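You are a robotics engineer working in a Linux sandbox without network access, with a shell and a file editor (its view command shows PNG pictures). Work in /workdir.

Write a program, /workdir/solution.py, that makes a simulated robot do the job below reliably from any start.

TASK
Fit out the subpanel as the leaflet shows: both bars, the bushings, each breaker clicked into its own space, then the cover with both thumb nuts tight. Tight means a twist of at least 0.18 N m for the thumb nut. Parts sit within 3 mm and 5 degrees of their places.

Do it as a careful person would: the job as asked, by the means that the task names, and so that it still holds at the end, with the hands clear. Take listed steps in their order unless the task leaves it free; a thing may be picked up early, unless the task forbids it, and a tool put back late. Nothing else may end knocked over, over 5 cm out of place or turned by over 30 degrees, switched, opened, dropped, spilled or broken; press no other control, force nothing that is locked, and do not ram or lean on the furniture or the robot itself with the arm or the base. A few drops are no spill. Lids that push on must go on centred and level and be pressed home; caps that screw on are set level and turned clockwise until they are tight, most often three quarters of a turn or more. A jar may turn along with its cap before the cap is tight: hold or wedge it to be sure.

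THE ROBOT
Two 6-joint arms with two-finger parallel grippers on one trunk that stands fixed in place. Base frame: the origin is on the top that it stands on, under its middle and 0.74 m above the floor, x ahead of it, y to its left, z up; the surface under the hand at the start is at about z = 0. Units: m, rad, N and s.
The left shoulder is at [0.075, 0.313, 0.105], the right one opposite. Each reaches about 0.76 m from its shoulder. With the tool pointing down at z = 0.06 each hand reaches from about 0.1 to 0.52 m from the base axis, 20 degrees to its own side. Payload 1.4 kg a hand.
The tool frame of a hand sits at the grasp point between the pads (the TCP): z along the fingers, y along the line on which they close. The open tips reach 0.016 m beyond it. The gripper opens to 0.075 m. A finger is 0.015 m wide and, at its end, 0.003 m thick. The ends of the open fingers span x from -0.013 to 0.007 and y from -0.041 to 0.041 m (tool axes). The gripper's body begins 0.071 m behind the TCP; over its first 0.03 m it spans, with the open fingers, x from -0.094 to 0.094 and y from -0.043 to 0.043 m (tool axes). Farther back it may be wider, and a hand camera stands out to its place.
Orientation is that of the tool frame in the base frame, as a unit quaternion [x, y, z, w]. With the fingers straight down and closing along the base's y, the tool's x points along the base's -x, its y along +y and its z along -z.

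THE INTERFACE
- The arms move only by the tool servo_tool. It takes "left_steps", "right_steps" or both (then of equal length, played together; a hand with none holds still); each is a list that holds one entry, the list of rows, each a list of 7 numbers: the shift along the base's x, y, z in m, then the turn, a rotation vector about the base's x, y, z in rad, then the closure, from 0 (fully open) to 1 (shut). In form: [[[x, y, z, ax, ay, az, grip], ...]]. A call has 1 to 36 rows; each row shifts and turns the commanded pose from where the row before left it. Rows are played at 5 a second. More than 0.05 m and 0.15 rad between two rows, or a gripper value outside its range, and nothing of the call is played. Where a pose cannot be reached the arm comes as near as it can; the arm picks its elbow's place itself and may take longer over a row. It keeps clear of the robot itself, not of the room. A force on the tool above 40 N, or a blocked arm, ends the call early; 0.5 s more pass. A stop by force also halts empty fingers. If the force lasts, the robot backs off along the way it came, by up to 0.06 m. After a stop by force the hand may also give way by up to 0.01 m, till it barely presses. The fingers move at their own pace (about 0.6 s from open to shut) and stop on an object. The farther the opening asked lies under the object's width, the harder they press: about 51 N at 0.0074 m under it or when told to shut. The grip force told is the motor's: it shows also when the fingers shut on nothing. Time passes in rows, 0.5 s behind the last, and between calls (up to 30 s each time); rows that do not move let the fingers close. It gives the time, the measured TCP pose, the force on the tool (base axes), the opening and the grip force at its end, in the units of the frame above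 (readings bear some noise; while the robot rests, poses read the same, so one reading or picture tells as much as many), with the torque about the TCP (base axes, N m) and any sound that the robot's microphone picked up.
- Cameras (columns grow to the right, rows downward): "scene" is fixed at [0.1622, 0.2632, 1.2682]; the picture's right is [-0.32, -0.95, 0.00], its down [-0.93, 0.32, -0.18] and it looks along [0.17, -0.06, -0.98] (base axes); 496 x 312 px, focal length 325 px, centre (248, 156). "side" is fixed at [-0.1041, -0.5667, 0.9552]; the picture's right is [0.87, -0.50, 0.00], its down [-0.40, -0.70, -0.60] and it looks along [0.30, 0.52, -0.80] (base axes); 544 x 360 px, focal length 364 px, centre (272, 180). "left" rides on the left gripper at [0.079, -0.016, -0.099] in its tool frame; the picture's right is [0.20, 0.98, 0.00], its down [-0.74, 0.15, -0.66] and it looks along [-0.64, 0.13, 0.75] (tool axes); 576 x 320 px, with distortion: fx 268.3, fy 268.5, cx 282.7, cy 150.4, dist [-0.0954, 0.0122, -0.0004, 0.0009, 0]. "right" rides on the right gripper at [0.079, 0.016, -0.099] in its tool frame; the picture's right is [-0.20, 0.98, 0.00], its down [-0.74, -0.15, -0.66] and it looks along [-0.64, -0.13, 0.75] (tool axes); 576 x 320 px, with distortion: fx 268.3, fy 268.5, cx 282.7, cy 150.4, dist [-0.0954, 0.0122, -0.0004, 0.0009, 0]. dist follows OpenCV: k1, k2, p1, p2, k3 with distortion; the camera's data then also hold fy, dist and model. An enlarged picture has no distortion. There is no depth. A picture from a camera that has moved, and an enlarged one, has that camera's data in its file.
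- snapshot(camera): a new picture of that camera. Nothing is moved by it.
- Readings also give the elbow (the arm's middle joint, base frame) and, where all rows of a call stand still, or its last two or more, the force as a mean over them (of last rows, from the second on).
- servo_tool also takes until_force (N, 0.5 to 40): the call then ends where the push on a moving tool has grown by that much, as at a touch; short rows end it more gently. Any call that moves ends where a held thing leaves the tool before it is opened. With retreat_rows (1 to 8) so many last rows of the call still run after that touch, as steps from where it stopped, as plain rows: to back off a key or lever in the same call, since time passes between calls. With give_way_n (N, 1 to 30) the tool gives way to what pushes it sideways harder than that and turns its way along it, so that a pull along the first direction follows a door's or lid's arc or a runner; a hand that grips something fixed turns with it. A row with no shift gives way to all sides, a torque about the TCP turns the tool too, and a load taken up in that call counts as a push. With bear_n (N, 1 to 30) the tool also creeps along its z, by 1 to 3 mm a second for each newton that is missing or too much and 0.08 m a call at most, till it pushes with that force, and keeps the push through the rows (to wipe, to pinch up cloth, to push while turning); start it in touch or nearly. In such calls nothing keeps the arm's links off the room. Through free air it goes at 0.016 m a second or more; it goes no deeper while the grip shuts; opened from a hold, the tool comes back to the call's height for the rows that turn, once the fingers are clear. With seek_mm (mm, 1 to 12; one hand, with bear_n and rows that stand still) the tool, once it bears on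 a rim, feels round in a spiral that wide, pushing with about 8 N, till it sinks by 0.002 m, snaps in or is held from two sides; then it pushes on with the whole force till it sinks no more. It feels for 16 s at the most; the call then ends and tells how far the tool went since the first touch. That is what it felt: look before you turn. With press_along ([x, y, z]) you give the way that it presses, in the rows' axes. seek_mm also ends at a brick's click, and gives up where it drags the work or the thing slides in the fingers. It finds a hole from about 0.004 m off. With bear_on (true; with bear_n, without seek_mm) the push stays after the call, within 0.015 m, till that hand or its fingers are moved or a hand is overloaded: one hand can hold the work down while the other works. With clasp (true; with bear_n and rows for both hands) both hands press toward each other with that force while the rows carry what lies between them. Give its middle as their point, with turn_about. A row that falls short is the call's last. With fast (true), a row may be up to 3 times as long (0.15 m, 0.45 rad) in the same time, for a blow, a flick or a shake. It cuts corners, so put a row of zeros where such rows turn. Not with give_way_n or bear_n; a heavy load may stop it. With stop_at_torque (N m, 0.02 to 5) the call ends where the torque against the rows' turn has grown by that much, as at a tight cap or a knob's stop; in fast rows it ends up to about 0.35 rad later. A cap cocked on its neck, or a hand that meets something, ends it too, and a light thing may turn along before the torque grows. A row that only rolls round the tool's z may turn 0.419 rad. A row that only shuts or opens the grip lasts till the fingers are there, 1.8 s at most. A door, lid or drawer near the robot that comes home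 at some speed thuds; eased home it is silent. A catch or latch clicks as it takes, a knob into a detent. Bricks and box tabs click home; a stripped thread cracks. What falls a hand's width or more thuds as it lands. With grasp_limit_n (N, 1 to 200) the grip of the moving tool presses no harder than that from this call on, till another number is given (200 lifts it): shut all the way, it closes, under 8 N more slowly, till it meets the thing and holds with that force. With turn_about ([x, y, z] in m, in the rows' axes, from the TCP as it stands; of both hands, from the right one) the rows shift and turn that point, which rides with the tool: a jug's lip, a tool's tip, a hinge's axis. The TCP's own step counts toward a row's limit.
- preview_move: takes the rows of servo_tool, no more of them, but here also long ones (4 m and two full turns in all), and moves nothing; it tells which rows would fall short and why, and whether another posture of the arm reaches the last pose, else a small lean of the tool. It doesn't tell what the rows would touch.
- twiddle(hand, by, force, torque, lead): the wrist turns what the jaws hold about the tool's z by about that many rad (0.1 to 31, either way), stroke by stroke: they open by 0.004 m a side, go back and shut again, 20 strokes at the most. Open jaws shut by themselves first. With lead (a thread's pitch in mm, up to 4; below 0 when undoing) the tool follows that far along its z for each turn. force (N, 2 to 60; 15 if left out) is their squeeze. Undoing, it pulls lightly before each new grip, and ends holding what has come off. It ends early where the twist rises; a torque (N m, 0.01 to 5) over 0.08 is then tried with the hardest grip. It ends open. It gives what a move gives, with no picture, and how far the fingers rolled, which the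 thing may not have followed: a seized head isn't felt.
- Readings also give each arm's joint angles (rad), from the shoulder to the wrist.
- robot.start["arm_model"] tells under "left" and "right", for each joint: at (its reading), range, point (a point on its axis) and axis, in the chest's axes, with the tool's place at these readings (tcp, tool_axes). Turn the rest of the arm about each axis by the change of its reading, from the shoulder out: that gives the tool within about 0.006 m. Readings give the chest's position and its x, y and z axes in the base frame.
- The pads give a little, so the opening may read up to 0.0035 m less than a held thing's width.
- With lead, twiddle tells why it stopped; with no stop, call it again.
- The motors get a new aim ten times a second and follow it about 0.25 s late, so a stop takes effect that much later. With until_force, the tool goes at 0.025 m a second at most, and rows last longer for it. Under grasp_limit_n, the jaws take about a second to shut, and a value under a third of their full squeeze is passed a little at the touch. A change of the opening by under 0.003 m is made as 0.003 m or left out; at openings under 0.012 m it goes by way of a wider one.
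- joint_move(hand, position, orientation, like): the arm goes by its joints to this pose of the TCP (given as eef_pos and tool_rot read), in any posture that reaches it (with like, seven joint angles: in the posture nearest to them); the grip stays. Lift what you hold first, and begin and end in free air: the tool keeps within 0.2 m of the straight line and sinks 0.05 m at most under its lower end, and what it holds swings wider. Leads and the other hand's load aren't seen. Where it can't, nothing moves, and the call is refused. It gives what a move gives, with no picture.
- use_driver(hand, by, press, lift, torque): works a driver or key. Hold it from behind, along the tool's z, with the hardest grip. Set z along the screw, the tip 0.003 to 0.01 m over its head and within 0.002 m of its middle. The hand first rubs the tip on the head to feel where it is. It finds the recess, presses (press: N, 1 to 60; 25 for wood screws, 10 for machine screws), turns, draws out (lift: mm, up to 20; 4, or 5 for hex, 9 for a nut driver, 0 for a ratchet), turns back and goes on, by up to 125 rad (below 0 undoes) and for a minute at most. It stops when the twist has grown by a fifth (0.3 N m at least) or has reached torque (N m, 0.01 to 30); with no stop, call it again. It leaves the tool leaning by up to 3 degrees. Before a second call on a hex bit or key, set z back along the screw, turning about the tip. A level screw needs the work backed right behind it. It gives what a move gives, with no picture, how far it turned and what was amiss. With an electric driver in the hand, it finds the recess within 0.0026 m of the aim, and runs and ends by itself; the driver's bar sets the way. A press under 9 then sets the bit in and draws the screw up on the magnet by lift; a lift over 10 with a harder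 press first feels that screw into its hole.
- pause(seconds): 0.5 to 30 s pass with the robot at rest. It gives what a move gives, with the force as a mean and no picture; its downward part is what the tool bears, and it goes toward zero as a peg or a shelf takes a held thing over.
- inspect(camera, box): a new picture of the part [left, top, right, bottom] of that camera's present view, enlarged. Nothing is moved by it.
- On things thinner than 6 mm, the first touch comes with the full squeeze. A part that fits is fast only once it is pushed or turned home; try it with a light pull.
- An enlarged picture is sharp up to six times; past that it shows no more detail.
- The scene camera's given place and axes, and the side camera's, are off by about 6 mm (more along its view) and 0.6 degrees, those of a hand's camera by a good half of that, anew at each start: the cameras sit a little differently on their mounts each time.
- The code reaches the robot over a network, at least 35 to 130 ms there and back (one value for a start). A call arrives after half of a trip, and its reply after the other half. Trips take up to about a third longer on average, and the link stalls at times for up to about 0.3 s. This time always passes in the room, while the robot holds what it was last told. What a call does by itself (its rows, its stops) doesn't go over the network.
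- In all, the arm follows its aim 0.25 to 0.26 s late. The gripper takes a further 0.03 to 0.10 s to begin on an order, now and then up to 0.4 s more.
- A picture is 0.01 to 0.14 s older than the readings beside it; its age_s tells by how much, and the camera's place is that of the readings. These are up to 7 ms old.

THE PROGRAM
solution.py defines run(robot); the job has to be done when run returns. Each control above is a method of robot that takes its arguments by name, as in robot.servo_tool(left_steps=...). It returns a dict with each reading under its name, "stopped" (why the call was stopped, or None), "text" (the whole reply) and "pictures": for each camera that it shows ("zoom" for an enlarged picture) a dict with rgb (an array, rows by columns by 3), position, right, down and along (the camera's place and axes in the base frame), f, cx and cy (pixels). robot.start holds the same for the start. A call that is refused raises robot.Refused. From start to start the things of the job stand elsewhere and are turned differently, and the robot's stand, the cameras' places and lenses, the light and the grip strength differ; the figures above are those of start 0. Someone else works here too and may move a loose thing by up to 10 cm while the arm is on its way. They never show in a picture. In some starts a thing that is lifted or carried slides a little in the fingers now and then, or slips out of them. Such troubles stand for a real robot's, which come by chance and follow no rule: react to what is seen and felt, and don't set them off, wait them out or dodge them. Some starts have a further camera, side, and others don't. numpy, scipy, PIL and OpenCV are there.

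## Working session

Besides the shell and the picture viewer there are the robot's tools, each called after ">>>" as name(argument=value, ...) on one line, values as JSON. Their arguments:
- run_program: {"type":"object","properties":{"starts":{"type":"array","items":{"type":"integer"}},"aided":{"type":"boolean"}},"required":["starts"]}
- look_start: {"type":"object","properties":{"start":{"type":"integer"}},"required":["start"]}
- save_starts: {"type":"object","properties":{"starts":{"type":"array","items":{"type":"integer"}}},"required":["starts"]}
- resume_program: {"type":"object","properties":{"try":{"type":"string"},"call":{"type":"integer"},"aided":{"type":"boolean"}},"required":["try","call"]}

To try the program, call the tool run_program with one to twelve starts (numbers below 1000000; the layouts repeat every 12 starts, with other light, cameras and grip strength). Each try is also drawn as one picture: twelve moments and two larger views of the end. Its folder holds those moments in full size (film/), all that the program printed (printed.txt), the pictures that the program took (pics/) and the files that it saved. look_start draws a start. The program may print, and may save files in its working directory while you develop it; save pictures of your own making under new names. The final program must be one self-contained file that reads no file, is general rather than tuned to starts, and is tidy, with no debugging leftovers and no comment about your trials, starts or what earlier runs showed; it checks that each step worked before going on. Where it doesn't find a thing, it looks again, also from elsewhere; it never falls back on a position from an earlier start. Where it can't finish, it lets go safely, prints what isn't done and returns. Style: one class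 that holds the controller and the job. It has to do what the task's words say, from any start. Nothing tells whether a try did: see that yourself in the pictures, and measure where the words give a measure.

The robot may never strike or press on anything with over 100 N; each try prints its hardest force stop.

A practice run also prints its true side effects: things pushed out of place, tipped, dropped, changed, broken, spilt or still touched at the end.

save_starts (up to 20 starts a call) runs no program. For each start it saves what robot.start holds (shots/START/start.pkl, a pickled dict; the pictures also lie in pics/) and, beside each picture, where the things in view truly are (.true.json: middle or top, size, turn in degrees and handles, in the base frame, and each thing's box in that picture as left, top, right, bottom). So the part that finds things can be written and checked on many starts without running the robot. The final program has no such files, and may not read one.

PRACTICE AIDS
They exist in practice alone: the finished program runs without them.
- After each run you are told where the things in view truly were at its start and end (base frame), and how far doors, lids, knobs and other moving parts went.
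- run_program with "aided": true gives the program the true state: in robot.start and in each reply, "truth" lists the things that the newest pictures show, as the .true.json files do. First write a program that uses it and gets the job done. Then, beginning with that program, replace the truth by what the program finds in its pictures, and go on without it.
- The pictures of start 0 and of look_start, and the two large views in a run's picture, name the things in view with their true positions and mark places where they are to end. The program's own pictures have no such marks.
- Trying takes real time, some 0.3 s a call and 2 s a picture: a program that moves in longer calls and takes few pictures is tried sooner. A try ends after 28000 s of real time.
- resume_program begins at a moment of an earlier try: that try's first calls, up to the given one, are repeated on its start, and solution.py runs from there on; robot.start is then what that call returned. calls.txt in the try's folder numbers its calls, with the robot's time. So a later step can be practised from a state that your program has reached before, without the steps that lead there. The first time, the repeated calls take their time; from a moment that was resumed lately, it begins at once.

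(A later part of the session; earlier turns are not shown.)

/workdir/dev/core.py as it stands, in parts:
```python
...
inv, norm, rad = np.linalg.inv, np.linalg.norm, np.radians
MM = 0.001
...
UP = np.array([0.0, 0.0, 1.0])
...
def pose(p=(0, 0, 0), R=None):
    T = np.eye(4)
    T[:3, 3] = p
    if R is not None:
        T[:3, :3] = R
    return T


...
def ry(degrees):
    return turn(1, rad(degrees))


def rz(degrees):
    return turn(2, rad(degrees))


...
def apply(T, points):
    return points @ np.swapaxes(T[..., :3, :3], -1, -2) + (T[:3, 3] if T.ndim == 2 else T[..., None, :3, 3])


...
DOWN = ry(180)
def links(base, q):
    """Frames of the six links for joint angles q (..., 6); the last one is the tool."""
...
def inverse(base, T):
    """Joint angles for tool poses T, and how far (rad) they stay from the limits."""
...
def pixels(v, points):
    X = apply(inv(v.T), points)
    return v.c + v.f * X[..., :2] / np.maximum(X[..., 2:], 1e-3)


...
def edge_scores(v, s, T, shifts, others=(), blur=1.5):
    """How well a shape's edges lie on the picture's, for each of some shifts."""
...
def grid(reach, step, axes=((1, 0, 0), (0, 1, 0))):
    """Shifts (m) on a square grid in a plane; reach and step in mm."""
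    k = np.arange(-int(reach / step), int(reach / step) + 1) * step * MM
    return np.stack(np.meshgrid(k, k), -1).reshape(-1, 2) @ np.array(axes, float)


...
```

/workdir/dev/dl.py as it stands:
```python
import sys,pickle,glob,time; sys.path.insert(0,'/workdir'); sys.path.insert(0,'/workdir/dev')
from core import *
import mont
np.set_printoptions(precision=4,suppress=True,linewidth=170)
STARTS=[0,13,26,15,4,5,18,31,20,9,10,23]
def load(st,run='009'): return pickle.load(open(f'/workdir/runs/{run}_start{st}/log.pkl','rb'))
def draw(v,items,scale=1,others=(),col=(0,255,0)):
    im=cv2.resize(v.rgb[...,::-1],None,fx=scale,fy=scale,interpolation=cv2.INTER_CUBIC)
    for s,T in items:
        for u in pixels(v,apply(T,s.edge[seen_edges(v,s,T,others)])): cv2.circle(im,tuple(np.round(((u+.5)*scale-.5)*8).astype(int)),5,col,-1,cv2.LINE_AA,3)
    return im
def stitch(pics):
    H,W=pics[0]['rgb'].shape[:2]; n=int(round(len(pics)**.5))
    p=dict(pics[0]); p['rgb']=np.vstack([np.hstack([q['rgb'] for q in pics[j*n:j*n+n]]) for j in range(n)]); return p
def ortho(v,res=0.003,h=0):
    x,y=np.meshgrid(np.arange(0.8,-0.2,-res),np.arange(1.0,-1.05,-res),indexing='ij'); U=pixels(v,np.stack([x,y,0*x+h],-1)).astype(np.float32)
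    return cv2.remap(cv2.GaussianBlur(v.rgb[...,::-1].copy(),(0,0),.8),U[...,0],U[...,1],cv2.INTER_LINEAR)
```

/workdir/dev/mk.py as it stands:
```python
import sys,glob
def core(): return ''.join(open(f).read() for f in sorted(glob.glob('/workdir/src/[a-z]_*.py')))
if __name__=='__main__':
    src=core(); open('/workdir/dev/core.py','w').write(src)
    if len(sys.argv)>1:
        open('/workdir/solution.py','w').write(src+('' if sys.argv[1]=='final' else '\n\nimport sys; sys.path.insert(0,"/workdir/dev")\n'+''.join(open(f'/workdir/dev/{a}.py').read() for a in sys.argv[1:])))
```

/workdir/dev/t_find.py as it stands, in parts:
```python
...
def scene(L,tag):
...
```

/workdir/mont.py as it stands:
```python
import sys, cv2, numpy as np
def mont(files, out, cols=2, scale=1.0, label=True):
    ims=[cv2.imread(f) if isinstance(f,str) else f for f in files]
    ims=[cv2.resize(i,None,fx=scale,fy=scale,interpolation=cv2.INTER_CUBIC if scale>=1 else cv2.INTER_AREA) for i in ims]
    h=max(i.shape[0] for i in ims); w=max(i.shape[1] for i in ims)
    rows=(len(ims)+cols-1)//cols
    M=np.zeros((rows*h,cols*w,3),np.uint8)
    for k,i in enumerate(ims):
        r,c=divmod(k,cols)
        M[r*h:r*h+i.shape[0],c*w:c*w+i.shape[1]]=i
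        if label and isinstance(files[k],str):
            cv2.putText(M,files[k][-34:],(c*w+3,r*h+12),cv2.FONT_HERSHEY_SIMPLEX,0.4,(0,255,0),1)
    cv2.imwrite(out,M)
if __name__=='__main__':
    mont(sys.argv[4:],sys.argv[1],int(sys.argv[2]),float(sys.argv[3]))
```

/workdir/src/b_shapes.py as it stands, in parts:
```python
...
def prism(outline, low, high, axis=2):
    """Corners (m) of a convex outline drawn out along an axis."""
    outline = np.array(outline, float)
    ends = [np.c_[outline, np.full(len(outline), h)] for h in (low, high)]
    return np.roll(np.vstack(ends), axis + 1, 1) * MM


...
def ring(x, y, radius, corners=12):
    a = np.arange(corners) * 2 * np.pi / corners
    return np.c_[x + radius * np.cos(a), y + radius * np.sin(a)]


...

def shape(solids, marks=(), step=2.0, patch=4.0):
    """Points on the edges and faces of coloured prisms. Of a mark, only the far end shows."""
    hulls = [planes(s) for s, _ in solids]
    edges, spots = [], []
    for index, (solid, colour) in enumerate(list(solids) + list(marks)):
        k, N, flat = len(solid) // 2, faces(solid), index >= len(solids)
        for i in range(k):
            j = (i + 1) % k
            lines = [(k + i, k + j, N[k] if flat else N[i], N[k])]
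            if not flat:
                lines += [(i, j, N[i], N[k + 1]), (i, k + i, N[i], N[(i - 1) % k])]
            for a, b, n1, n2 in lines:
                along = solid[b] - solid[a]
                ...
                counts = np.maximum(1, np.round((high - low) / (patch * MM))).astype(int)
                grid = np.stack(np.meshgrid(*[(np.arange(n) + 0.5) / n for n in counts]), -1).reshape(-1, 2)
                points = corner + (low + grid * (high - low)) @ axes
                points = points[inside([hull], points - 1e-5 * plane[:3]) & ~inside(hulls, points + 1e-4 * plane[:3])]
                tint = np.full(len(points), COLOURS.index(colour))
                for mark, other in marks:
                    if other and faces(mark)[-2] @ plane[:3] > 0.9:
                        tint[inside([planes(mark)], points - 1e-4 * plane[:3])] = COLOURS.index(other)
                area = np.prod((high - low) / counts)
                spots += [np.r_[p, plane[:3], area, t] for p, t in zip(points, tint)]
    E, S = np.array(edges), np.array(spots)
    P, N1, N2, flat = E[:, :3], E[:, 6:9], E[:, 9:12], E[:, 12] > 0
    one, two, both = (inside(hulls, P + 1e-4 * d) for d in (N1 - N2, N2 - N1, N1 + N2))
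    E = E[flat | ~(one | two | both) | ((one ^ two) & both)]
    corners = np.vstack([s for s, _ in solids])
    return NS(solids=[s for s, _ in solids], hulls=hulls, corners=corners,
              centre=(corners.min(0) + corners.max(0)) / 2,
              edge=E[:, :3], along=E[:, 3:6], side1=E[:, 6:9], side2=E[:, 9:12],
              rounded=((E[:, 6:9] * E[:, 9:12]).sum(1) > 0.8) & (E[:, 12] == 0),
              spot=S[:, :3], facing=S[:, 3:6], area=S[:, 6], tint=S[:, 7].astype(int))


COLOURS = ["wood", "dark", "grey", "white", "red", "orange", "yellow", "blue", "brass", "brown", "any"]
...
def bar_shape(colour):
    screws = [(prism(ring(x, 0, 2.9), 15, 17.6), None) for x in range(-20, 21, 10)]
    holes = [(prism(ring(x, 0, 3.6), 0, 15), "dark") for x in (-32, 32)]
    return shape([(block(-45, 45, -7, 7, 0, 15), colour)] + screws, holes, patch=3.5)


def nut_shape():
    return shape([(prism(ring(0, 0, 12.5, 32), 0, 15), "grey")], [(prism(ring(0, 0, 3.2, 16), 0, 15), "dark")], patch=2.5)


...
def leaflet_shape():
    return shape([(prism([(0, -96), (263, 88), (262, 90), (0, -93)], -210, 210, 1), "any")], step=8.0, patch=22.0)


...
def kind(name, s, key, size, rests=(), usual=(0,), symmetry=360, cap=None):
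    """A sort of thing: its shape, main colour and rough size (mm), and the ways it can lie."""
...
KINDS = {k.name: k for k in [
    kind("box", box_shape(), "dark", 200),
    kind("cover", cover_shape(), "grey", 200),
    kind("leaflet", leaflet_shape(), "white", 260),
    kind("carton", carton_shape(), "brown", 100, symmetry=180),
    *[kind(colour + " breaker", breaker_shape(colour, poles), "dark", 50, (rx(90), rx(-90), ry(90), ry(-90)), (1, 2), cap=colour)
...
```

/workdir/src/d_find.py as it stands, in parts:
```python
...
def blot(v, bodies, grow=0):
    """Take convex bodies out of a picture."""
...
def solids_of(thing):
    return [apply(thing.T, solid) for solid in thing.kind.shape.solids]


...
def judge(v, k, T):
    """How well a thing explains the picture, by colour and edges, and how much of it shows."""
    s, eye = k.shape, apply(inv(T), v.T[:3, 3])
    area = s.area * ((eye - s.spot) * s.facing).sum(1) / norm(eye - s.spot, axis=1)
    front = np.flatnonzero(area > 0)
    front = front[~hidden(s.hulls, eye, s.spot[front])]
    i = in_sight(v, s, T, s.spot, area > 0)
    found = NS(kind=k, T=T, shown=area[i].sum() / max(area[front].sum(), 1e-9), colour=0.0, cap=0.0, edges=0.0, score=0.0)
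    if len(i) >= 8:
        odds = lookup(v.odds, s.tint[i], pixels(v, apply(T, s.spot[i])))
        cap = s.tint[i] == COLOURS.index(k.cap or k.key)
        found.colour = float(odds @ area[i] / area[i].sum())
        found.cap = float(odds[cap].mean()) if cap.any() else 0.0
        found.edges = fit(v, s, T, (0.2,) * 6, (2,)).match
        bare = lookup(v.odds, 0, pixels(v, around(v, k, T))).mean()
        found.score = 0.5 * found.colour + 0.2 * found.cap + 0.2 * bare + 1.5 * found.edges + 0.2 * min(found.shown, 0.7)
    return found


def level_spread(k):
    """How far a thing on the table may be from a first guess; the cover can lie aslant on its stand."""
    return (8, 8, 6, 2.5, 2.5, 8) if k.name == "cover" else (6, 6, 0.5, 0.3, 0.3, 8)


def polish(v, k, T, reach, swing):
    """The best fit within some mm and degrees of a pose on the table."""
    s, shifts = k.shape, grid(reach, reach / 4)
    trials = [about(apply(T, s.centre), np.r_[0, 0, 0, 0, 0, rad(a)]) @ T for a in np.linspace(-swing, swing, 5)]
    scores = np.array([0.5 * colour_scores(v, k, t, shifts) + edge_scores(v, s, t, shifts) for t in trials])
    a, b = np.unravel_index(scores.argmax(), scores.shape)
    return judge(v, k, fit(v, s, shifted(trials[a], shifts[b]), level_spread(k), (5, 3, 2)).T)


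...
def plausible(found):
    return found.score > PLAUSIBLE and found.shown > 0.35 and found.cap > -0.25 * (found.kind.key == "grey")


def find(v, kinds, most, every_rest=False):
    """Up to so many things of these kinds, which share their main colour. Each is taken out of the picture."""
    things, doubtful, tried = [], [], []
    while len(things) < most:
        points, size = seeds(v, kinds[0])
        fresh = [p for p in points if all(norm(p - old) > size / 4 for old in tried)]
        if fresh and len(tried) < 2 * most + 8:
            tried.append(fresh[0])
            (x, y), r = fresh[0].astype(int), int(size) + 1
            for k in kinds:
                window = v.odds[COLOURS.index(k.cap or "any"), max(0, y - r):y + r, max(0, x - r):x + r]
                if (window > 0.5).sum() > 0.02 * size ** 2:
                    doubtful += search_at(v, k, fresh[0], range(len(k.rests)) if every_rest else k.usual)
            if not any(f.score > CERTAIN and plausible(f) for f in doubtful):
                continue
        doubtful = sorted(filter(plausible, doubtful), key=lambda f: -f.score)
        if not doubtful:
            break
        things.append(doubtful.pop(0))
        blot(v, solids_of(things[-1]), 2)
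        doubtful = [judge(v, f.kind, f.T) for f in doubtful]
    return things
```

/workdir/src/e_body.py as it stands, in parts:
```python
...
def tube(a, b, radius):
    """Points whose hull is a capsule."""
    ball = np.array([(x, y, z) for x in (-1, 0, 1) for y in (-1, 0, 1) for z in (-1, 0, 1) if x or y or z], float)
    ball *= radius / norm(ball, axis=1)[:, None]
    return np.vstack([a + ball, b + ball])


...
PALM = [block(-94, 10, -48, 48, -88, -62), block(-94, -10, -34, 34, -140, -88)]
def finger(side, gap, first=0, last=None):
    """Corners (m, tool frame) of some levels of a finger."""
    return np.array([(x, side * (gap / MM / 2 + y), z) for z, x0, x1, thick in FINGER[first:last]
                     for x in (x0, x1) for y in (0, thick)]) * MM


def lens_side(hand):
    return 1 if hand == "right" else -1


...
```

View /workdir/v/a.png

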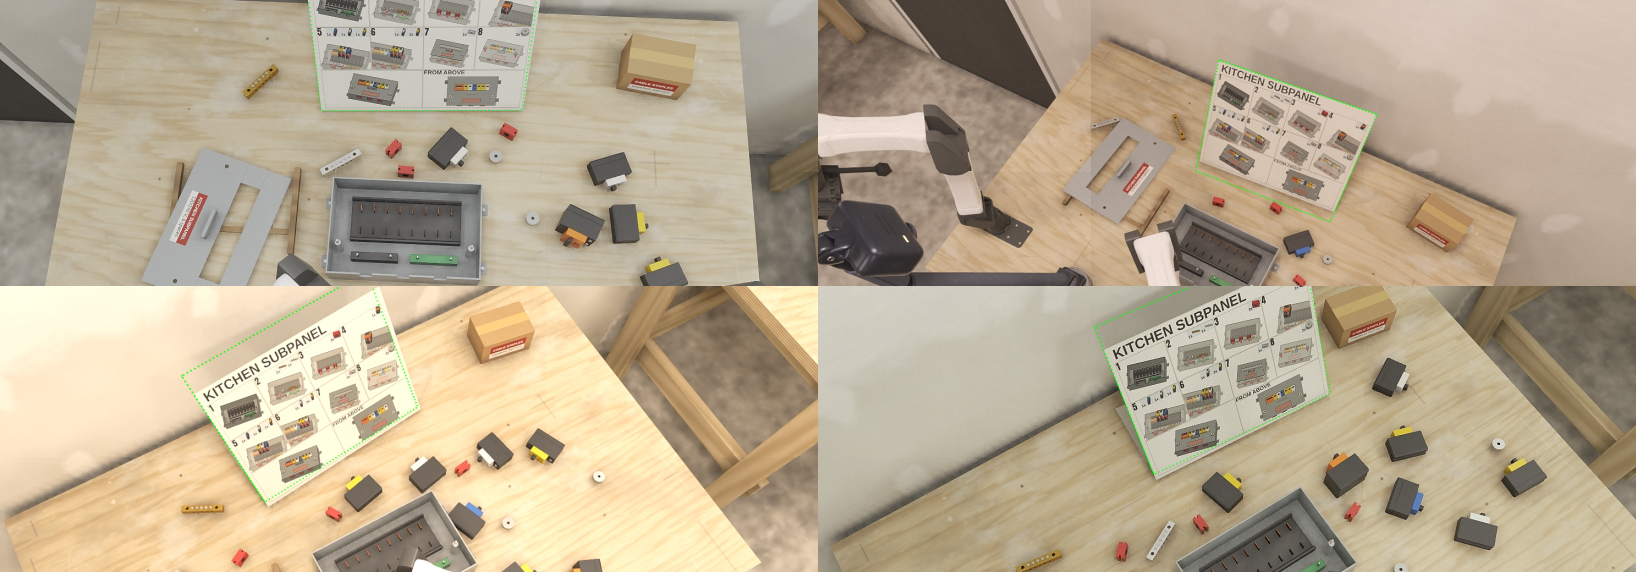

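```bash
cd /workdir; sed -i 's/(0, -96), (263, 88), (262, 90), (0, -93)/(1, -96), (264, 42), (263, 44), (0, -94)/' src/b_shapes.py; python3 - <<'E'
p='src/d_find.py'; s=open(p).read()
s=s.replace('''found.cap > -0.25 * (found.kind.key == "grey")''','''(found.kind.cap is None or found.cap > 0)''')
s=s.replace('''    return (8, 8, 6, 2.5, 2.5, 8) if k.name == "cover" else (6, 6, 0.5, 0.3, 0.3, 8)''','''    return {"cover": (8, 8, 6, 2.5, 2.5, 8), "leaflet": (8, 8, 3, 0.5, 1, 4)}.get(k.name, (6, 6, 0.5, 0.3, 0.3, 8))''')
open(p,'w').write(s)
E
python3 dev/mk.py; cd dev; python3 t_find.py park 0 13 26 15 4 5 > /tmp/o1 & python3 t_find.py park 18 31 20 9 10 23 >/tmp/o2; wait; cat /tmp/o1 /tmp/o2 | sed -E 's/ (bu|yebr|whbr|orbr|blbr|grba) [0-9]+\/(2\...|1\.9.)//g'
```

```text
0 9s bo 0/2.17 le 0/1.89 co 9/2.11 ca 14/1.85 neba 10/1.81 nu 11/2.14 nu 12/1.99 MISSING []
13 6s bo 0/2.26 !!le 31/1.96 co 6/2.16 ca 0/1.72 neba 7/1.57 nu 8/1.88 nu 8/1.96 MISSING ['leaflet']
26 12s bo 0/1.85 !!le 36/1.48 co 11/2.19 ca 0/1.72 yebr 16/1.89 whbr 15/1.83 !!bu 20/2.23 !!neba 22/1.38 nu 12/2.12 nu 14/1.98 MISSING ['leaflet']
15 10s bo 0/2.21 le 0/1.92 co 11/2.10 ca 10/1.99 neba 11/1.43 nu 10/2.18 nu 10/2.05 MISSING ['yellow breaker']
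4 12s bo 0/2.10 le 10/1.75 co 7/2.03 ca 0/1.99 grba 10/1.84 neba 9/1.40 nu 8/2.44 nu 8/2.00 MISSING []
5 7s bo 0/2.10 !!le 21/1.93 co 8/2.24 neba 8/1.83 nu 19/1.88 nu 13/2.04 MISSING []
18 12s bo 0/2.10 co 3/2.20 ca 0/1.63 !!neba 529/1.43 !!nu 404/1.45 !!nu 365/1.42 MISSING ['neutral bar', 'thumb nut', 'thumb nut', 'leaflet']
31 11s bo 0/2.09 le 10/1.65 co 6/2.23 neba 5/1.40 nu 13/2.02 nu 13/1.82 MISSING ['blue breaker']
20 8s bo 0/2.18 !!le 26/1.55 co 16/2.28 ca 0/2.02 !!neba 279/1.96 nu 12/1.87 nu 11/1.71 MISSING ['neutral bar']
9 11s bo 0/2.17 le 14/1.80 co 12/2.10 ca 0/1.89 !!yebr 124/1.94 neba 13/2.02 nu 13/2.04 nu 13/1.91 MISSING ['orange double breaker', 'yellow breaker']
10 8s bo 0/2.25 !!le 24/1.75 co 11/2.13 ca 0/2.07 neba 12/1.43 nu 13/2.03 nu 12/2.32 MISSING []
23 9s bo 0/2.21 co 11/2.21 ca 9/1.75 whbr 6/1.86 !!neba 453/1.46 !!nu 302/1.35 MISSING ['neutral bar', 'thumb nut', 'thumb nut', 'leaflet']
```

```bash
cd /workdir/dev; cat > /tmp/a.py <<'E'
import sys; sys.path.insert(0,'/workdir/dev')
from t_find import *
ims=[]; k=KINDS['neutral bar']
def crop(im,u,r=55): 
    im=cv2.copyMakeBorder(im,r,r,r,r,cv2.BORDER_CONSTANT); x,y=u.astype(int); return im[y:y+2*r,x:x+2*r]
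for st in STARTS:
    v,tr=scene(load(st),'park'); t=[t for t in tr if t['name']=='neutral bar'][0]; ims.append(crop(v.rgb[...,::-1].copy(),pixels(v,np.array(t['centre']))))
for st,n in((15,'yellow breaker'),(31,'blue breaker'),(9,'orange double breaker')):
    v,tr=scene(load(st),'park'); t=max([t for t in tr if t['name']==n],key=lambda t:-t['centre'][0]); ims.append(crop(cv2.imread(f'/workdir/v/f{st}.png'),pixels(v,np.array(t['centre']))))
mont.mont(ims,'/workdir/v/b.png',8,2.1)
a=cv2.imread('/workdir/v/b.png'); mont.mont([f'/workdir/v/f{s}.png' for s in(18,23,20,26)],'/workdir/v/a.png',2,0.62); b=cv2.imread('/workdir/v/a.png'); w=min(a.shape[1],b.shape[1]); cv2.imwrite('/workdir/v/a.png',np.vstack([a[:,:w],b[:,:w]]))
E
python3 /tmp/a.py
```

```text
(no output)
```

View /workdir/v/a.png

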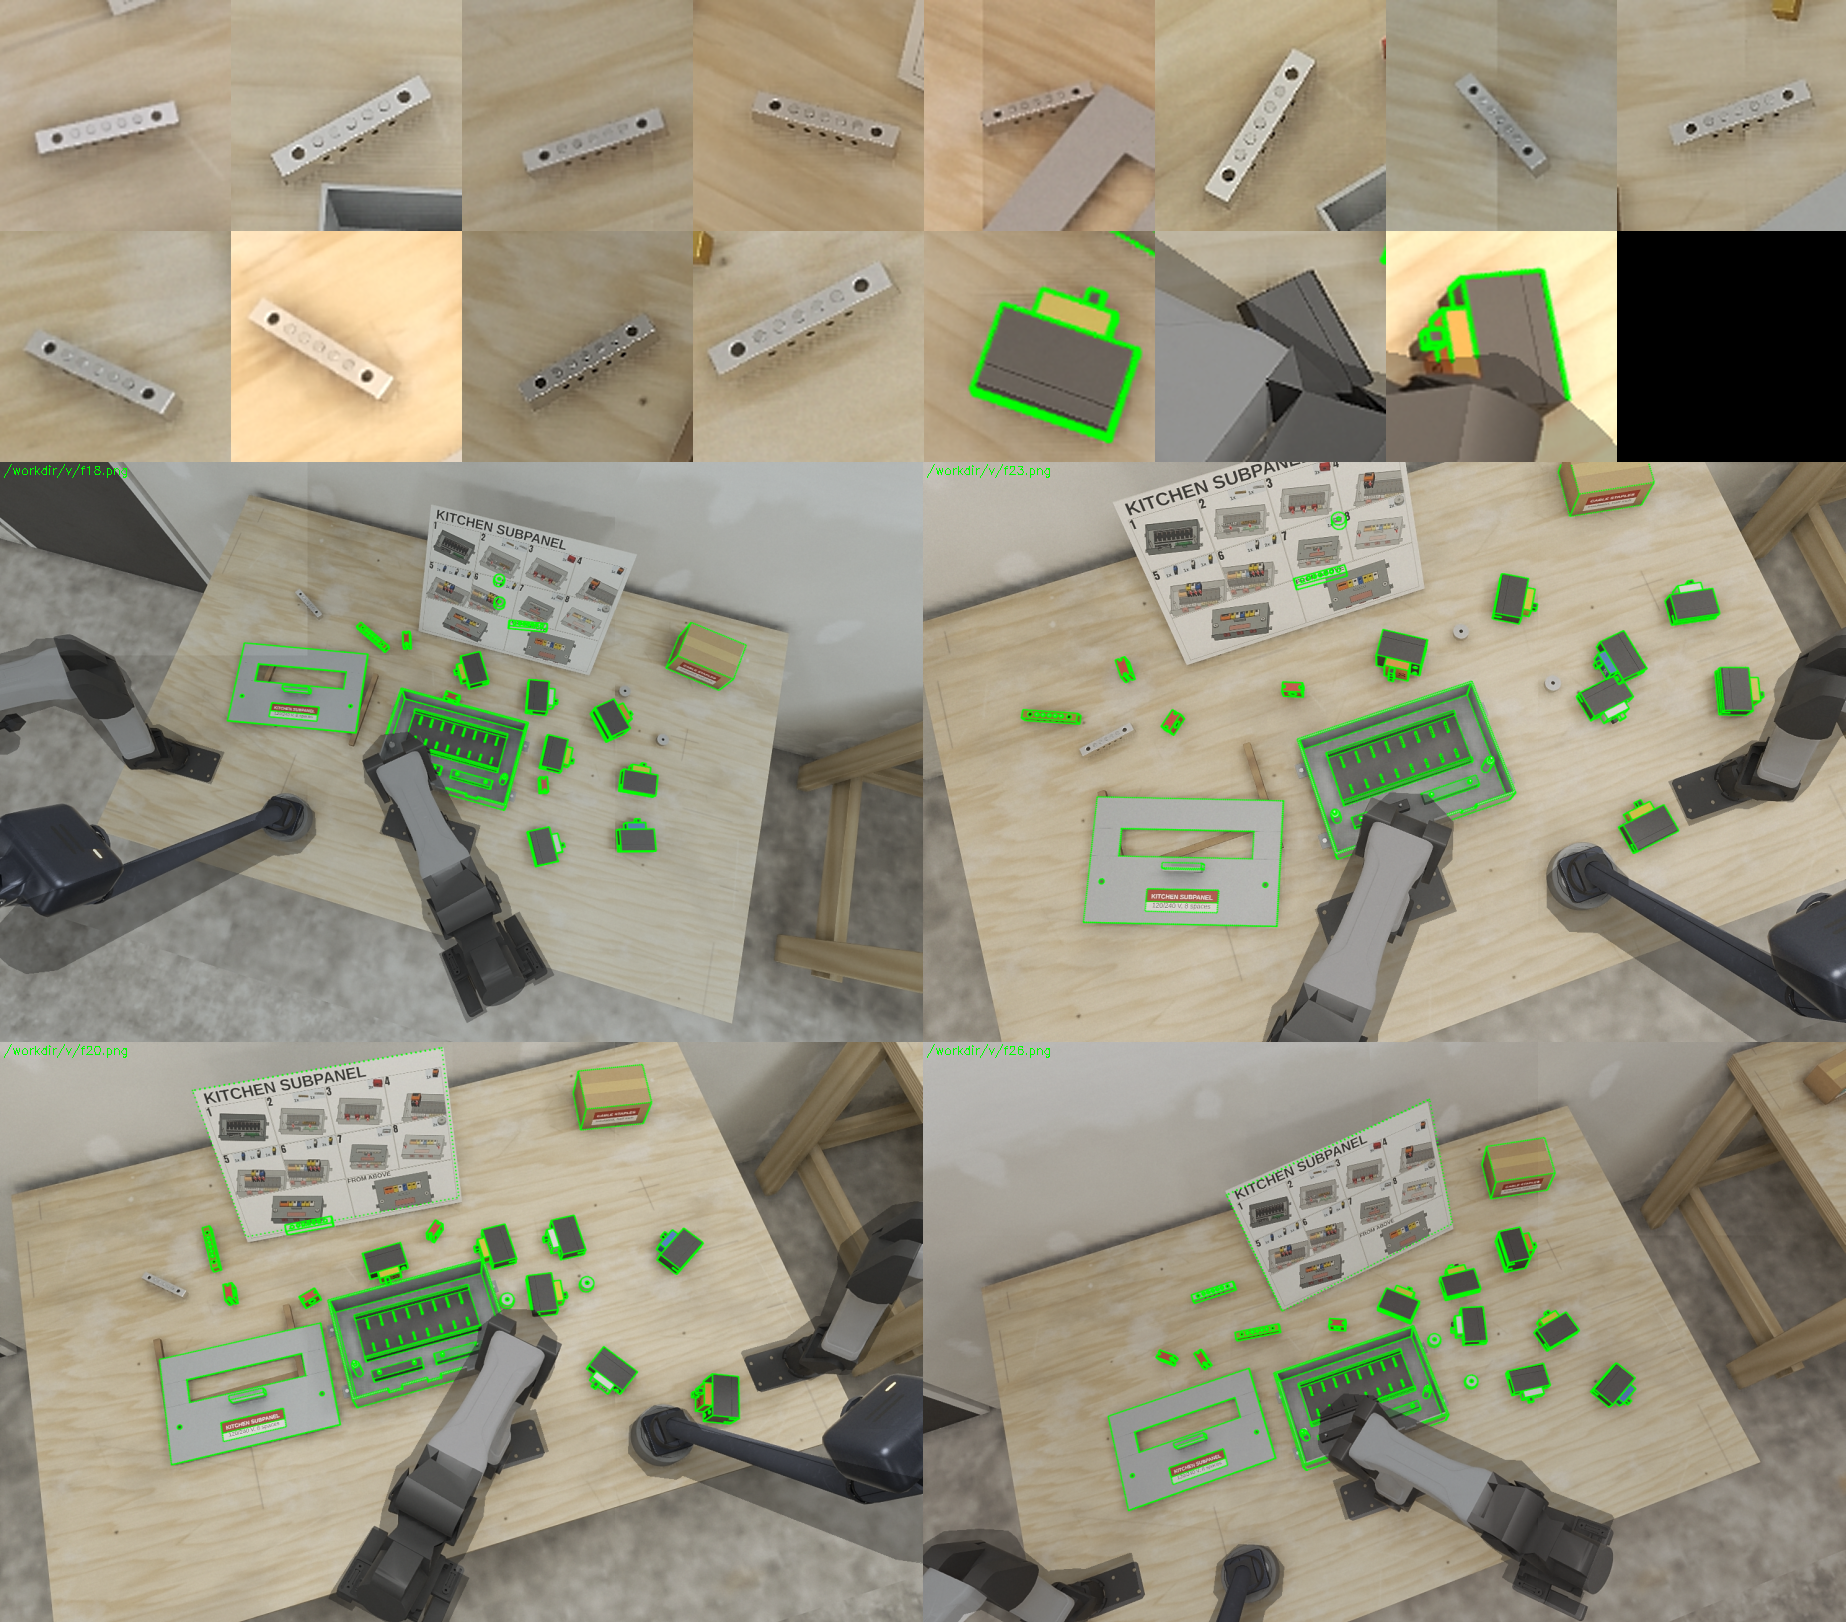

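```bash
cd /workdir; python3 - <<'E'
p='src/d_find.py'; s=open(p).read()
s=s.replace('''    s, shifts = k.shape, grid(reach, reach / 4)
''','''    s, shifts = k.shape, grid(reach, reach / 4)
    blur = max(1.5, round(reach / 10 * MM * v.f / norm(v.T[:3, 3] - T[:3, 3])))
''').replace("edge_scores(v, s, t, shifts) for t in trials","edge_scores(v, s, t, shifts, blur=blur) * blur / 1.5 for t in trials")
s=s.replace("level_spread(k), (5, 3, 2)).T)","level_spread(k), (2 * blur + 2, blur + 2, 2)).T)")
s=s.replace("blot(v, solids_of(things[-1]), 2)","blot(v, solids_of(things[-1]), 12 if kinds[0].name == \"leaflet\" else 2)")
s=s.replace("cap = s.tint[i] == COLOURS.index(k.cap or k.key)","cap = s.tint[i] == COLOURS.index(k.cap or (\"dark\" if k.name in (\"nut\", \"neutral bar\") else k.key))")
open(p,'w').write(s)
p='src/b_shapes.py'; s=open(p).read()
s=s.replace("def shape(solids, marks=(), step=2.0, patch=4.0):",'def shape(solids, marks=(), step=2.0, patch=4.0, mirror=False):')
s=s.replace('''Of a mark, only the far end shows."""''','''Of a mark, only the far end shows.

    The upright faces of a mirror-like thing take on the table's colour, so they count for less.
    """''')
s=s.replace("area = np.prod((high - low) / counts)","area = np.prod((high - low) / counts) * (0.1 if mirror and abs(plane[2]) < 0.5 else 1)")
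s=s.replace("    corners = np.vstack([s for s, _ in solids])\n","""    corners = np.vstack([s for s, _ in solids])
    if mirror:
        E = E[(E[:, 2] > 14 * MM) | (np.arange(len(E)) % 3 == 0)]
""")
s=s.replace("""    screws = [(prism(ring(x, 0, 2.9), 15, 17.6), None) for x in range(-20, 21, 10)]""","""    screws = [(prism(ring(x, 0, 2.9, 8), 15, 17.6), None) for x in range(-20, 21, 10)]""")
s=s.replace("+ screws, holes, patch=3.5)","+ screws, holes, step=1.5, patch=3.5, mirror=colour == \"grey\")").replace("""0, 15), "dark")], patch=2.5)""","""0, 15), "dark")],\n                 patch=2.5, mirror=True)""")
open(p,'w').write(s)
E
python3 dev/mk.py; cd dev; python3 t_find.py park 0 13 26 15 4 5 > /tmp/o1 & python3 t_find.py park 18 31 20 9 10 23 >/tmp/o2; wait; cat /tmp/o1 /tmp/o2 | sed -E 's/ (bu|yebr|whbr|orbr|blbr|grba|bo|co|ca) [0-9]+\/(2\...|1\.[89].)//g'
```

```text
0 8s le 0/1.89 neba 10/1.96 nu 11/2.29 nu 12/2.20 MISSING []
13 6s !!le 31/1.99 ca 0/1.73 neba 7/2.01 nu 8/2.27 nu 8/2.27 MISSING ['leaflet']
26 9s !!le 36/1.48 ca 0/1.72 !!bu 20/2.23 !!neba 22/1.84 nu 12/2.30 nu 14/2.12 MISSING ['leaflet']
15 6s le 0/1.93 neba 11/1.89 nu 9/2.41 nu 10/2.30 MISSING ['yellow breaker']
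4 8s le 10/1.77 neba 8/1.70 nu 8/2.39 nu 8/2.26 MISSING []
5 4s !!le 21/1.92 neba 8/2.17 nu 19/2.33 nu 13/2.35 MISSING []
18 9s !!le 26/1.35 ca 0/1.63 nu 11/2.08 nu 11/2.06 MISSING ['neutral bar']
31 8s le 11/1.69 neba 5/1.86 nu 13/2.39 nu 12/2.20 MISSING ['blue breaker']
20 7s !!le 26/1.55 neba 17/1.83 nu 12/2.16 nu 11/2.06 MISSING []
9 8s le 14/1.80 !!yebr 124/1.94 neba 13/1.99 nu 14/2.32 nu 13/2.18 MISSING ['orange double breaker', 'yellow breaker']
10 5s !!le 25/1.75 neba 12/1.87 nu 14/2.25 nu 12/2.37 MISSING []
23 4s le 10/1.36 ca 9/1.76 neba 14/1.92 nu 9/2.12 nu 6/2.08 MISSING []
```

```bash
cd /workdir; cat >> src/e_body.py <<'E'


def along_edges(solid, spacing):
    """Points on the edges of a prism."""
    k = len(solid) // 2
    pairs = [(a + i, a + (i + 1) % k) for a in (0, k) for i in range(k)] + [(i, k + i) for i in range(k)]
    points = np.vstack([np.linspace(solid[a], solid[b], int(norm(solid[a] - solid[b]) / spacing) + 2) for a, b in pairs])
    return np.unique(points.round(5), axis=0)


def hand_points(hand, gap):
    """Points (tool frame) on the hand, with the room (m) that each needs beside the room it takes up."""
    rails = [finger(side, gap).reshape(-1, 4, 3)[:, k] for side in (-1, 1) for k in range(4)]
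    fingers = np.vstack([np.linspace(a, b, int(norm(a - b) / 0.011) + 1, endpoint=False)
                         for rail in rails for a, b in zip(rail, rail[1:])])
    camera = np.array([0.084, 0.016 * lens_side(hand), -0.107])
    balls = [(camera, 0.022), (camera * [0.6, 0.6, 1], 0.012), (np.array([-0.044, 0, -0.125]), 0.034)]
    points = np.vstack([fingers, along_edges(PALM[0], 0.016)] + [tube(c, c, r)[:26:2] for c, r in balls])
    return points, 0.001 + 0.04 * norm(points - [0, 0, 0.012], axis=1)


def from_segment(points, a, b):
    t = (((points - a) * (b - a)).sum(-1) / ((b - a) ** 2).sum(-1)).clip(0, 1)
    return norm(points - a - t[..., None] * (b - a), axis=-1)


def own_room(base, q, points):
    """How far (m) points (..., n, 3) stay from the arm's own foot, shoulder and upper arm."""
    foot, shoulder, elbow = (T[..., None, :3, 3] for T in links(base, q)[:3])
    return np.minimum(from_segment(points, foot, foot + 0.085 * UP) - 0.045, from_segment(points, shoulder, elbow) - 0.04).min(-1)
E
python3 dev/mk.py; cat > /tmp/a.py <<'E'
import sys; sys.path.insert(0,'/workdir/dev')
from dl import *
O=[o for o in pickle.load(open('/workdir/runs/008_start9/out.pkl','rb')) if o[0]=='right' and o[-1]!='ik']
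T=np.array([pose([x,y,z])@rz(yaw)@ry(lean)@DOWN for h,x,y,z,yaw,lean,t in O]); ok=np.array(['every' in o[-1] for o in O]); B=(.06,-.3)
q=inverse(B,T)[0]; P,_=hand_points('right',0.0225); print(len(P)); W=apply(T,P)
foot,sh,el=(F[...,None,:3,3] for F in links(B,q)[:3]); lat=links(B,q)[0][:,None,:3,1]; res=[]
for hf in(0.05,0.085,0.105):
  d1=from_segment(W,foot,foot+hf*UP).min(-1); d2=from_segment(W,sh,el).min(-1)
  for w in(0.001,0.015,0.03):
    d3=from_segment(W,sh-w*lat,sh+w*lat).min(-1)
    for r1 in np.arange(.02,.07,.005):
      for r2 in np.arange(.02,.07,.005):
        for r3 in np.arange(.02,.07,.005):
            c=np.minimum(np.minimum(d1-r1,d2-r2),d3-r3); res.append((((c>0)!=ok).sum(),((c>0)&~ok).sum(),hf,w,round(r1,3),round(r2,3),round(r3,3)))
res.sort(); print(len(ok),[tuple(map(float,r)) for r in res[:6]])
c=own_room(B,q,W); print(np.percentile(c[ok],[0,2,10,25]),np.percentile(c[~ok],[75,90,98,100]))
E
python3 /tmp/a.py
```

```text
201
419 [(26.0, 14.0, 0.05, 0.015, 0.02, 0.03, 0.05), (26.0, 14.0, 0.05, 0.015, 0.025, 0.03, 0.05), (26.0, 14.0, 0.05, 0.015, 0.03, 0.03, 0.05), (26.0, 14.0, 0.05, 0.015, 0.035, 0.03, 0.05), (26.0, 14.0, 0.05, 0.015, 0.04, 0.03, 0.05), (26.0, 14.0, 0.05, 0.015, 0.045, 0.03, 0.05)]
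[-0.01   -0.0034  0.0053  0.0143] [0.0009 0.0092 0.023  0.0319]
```

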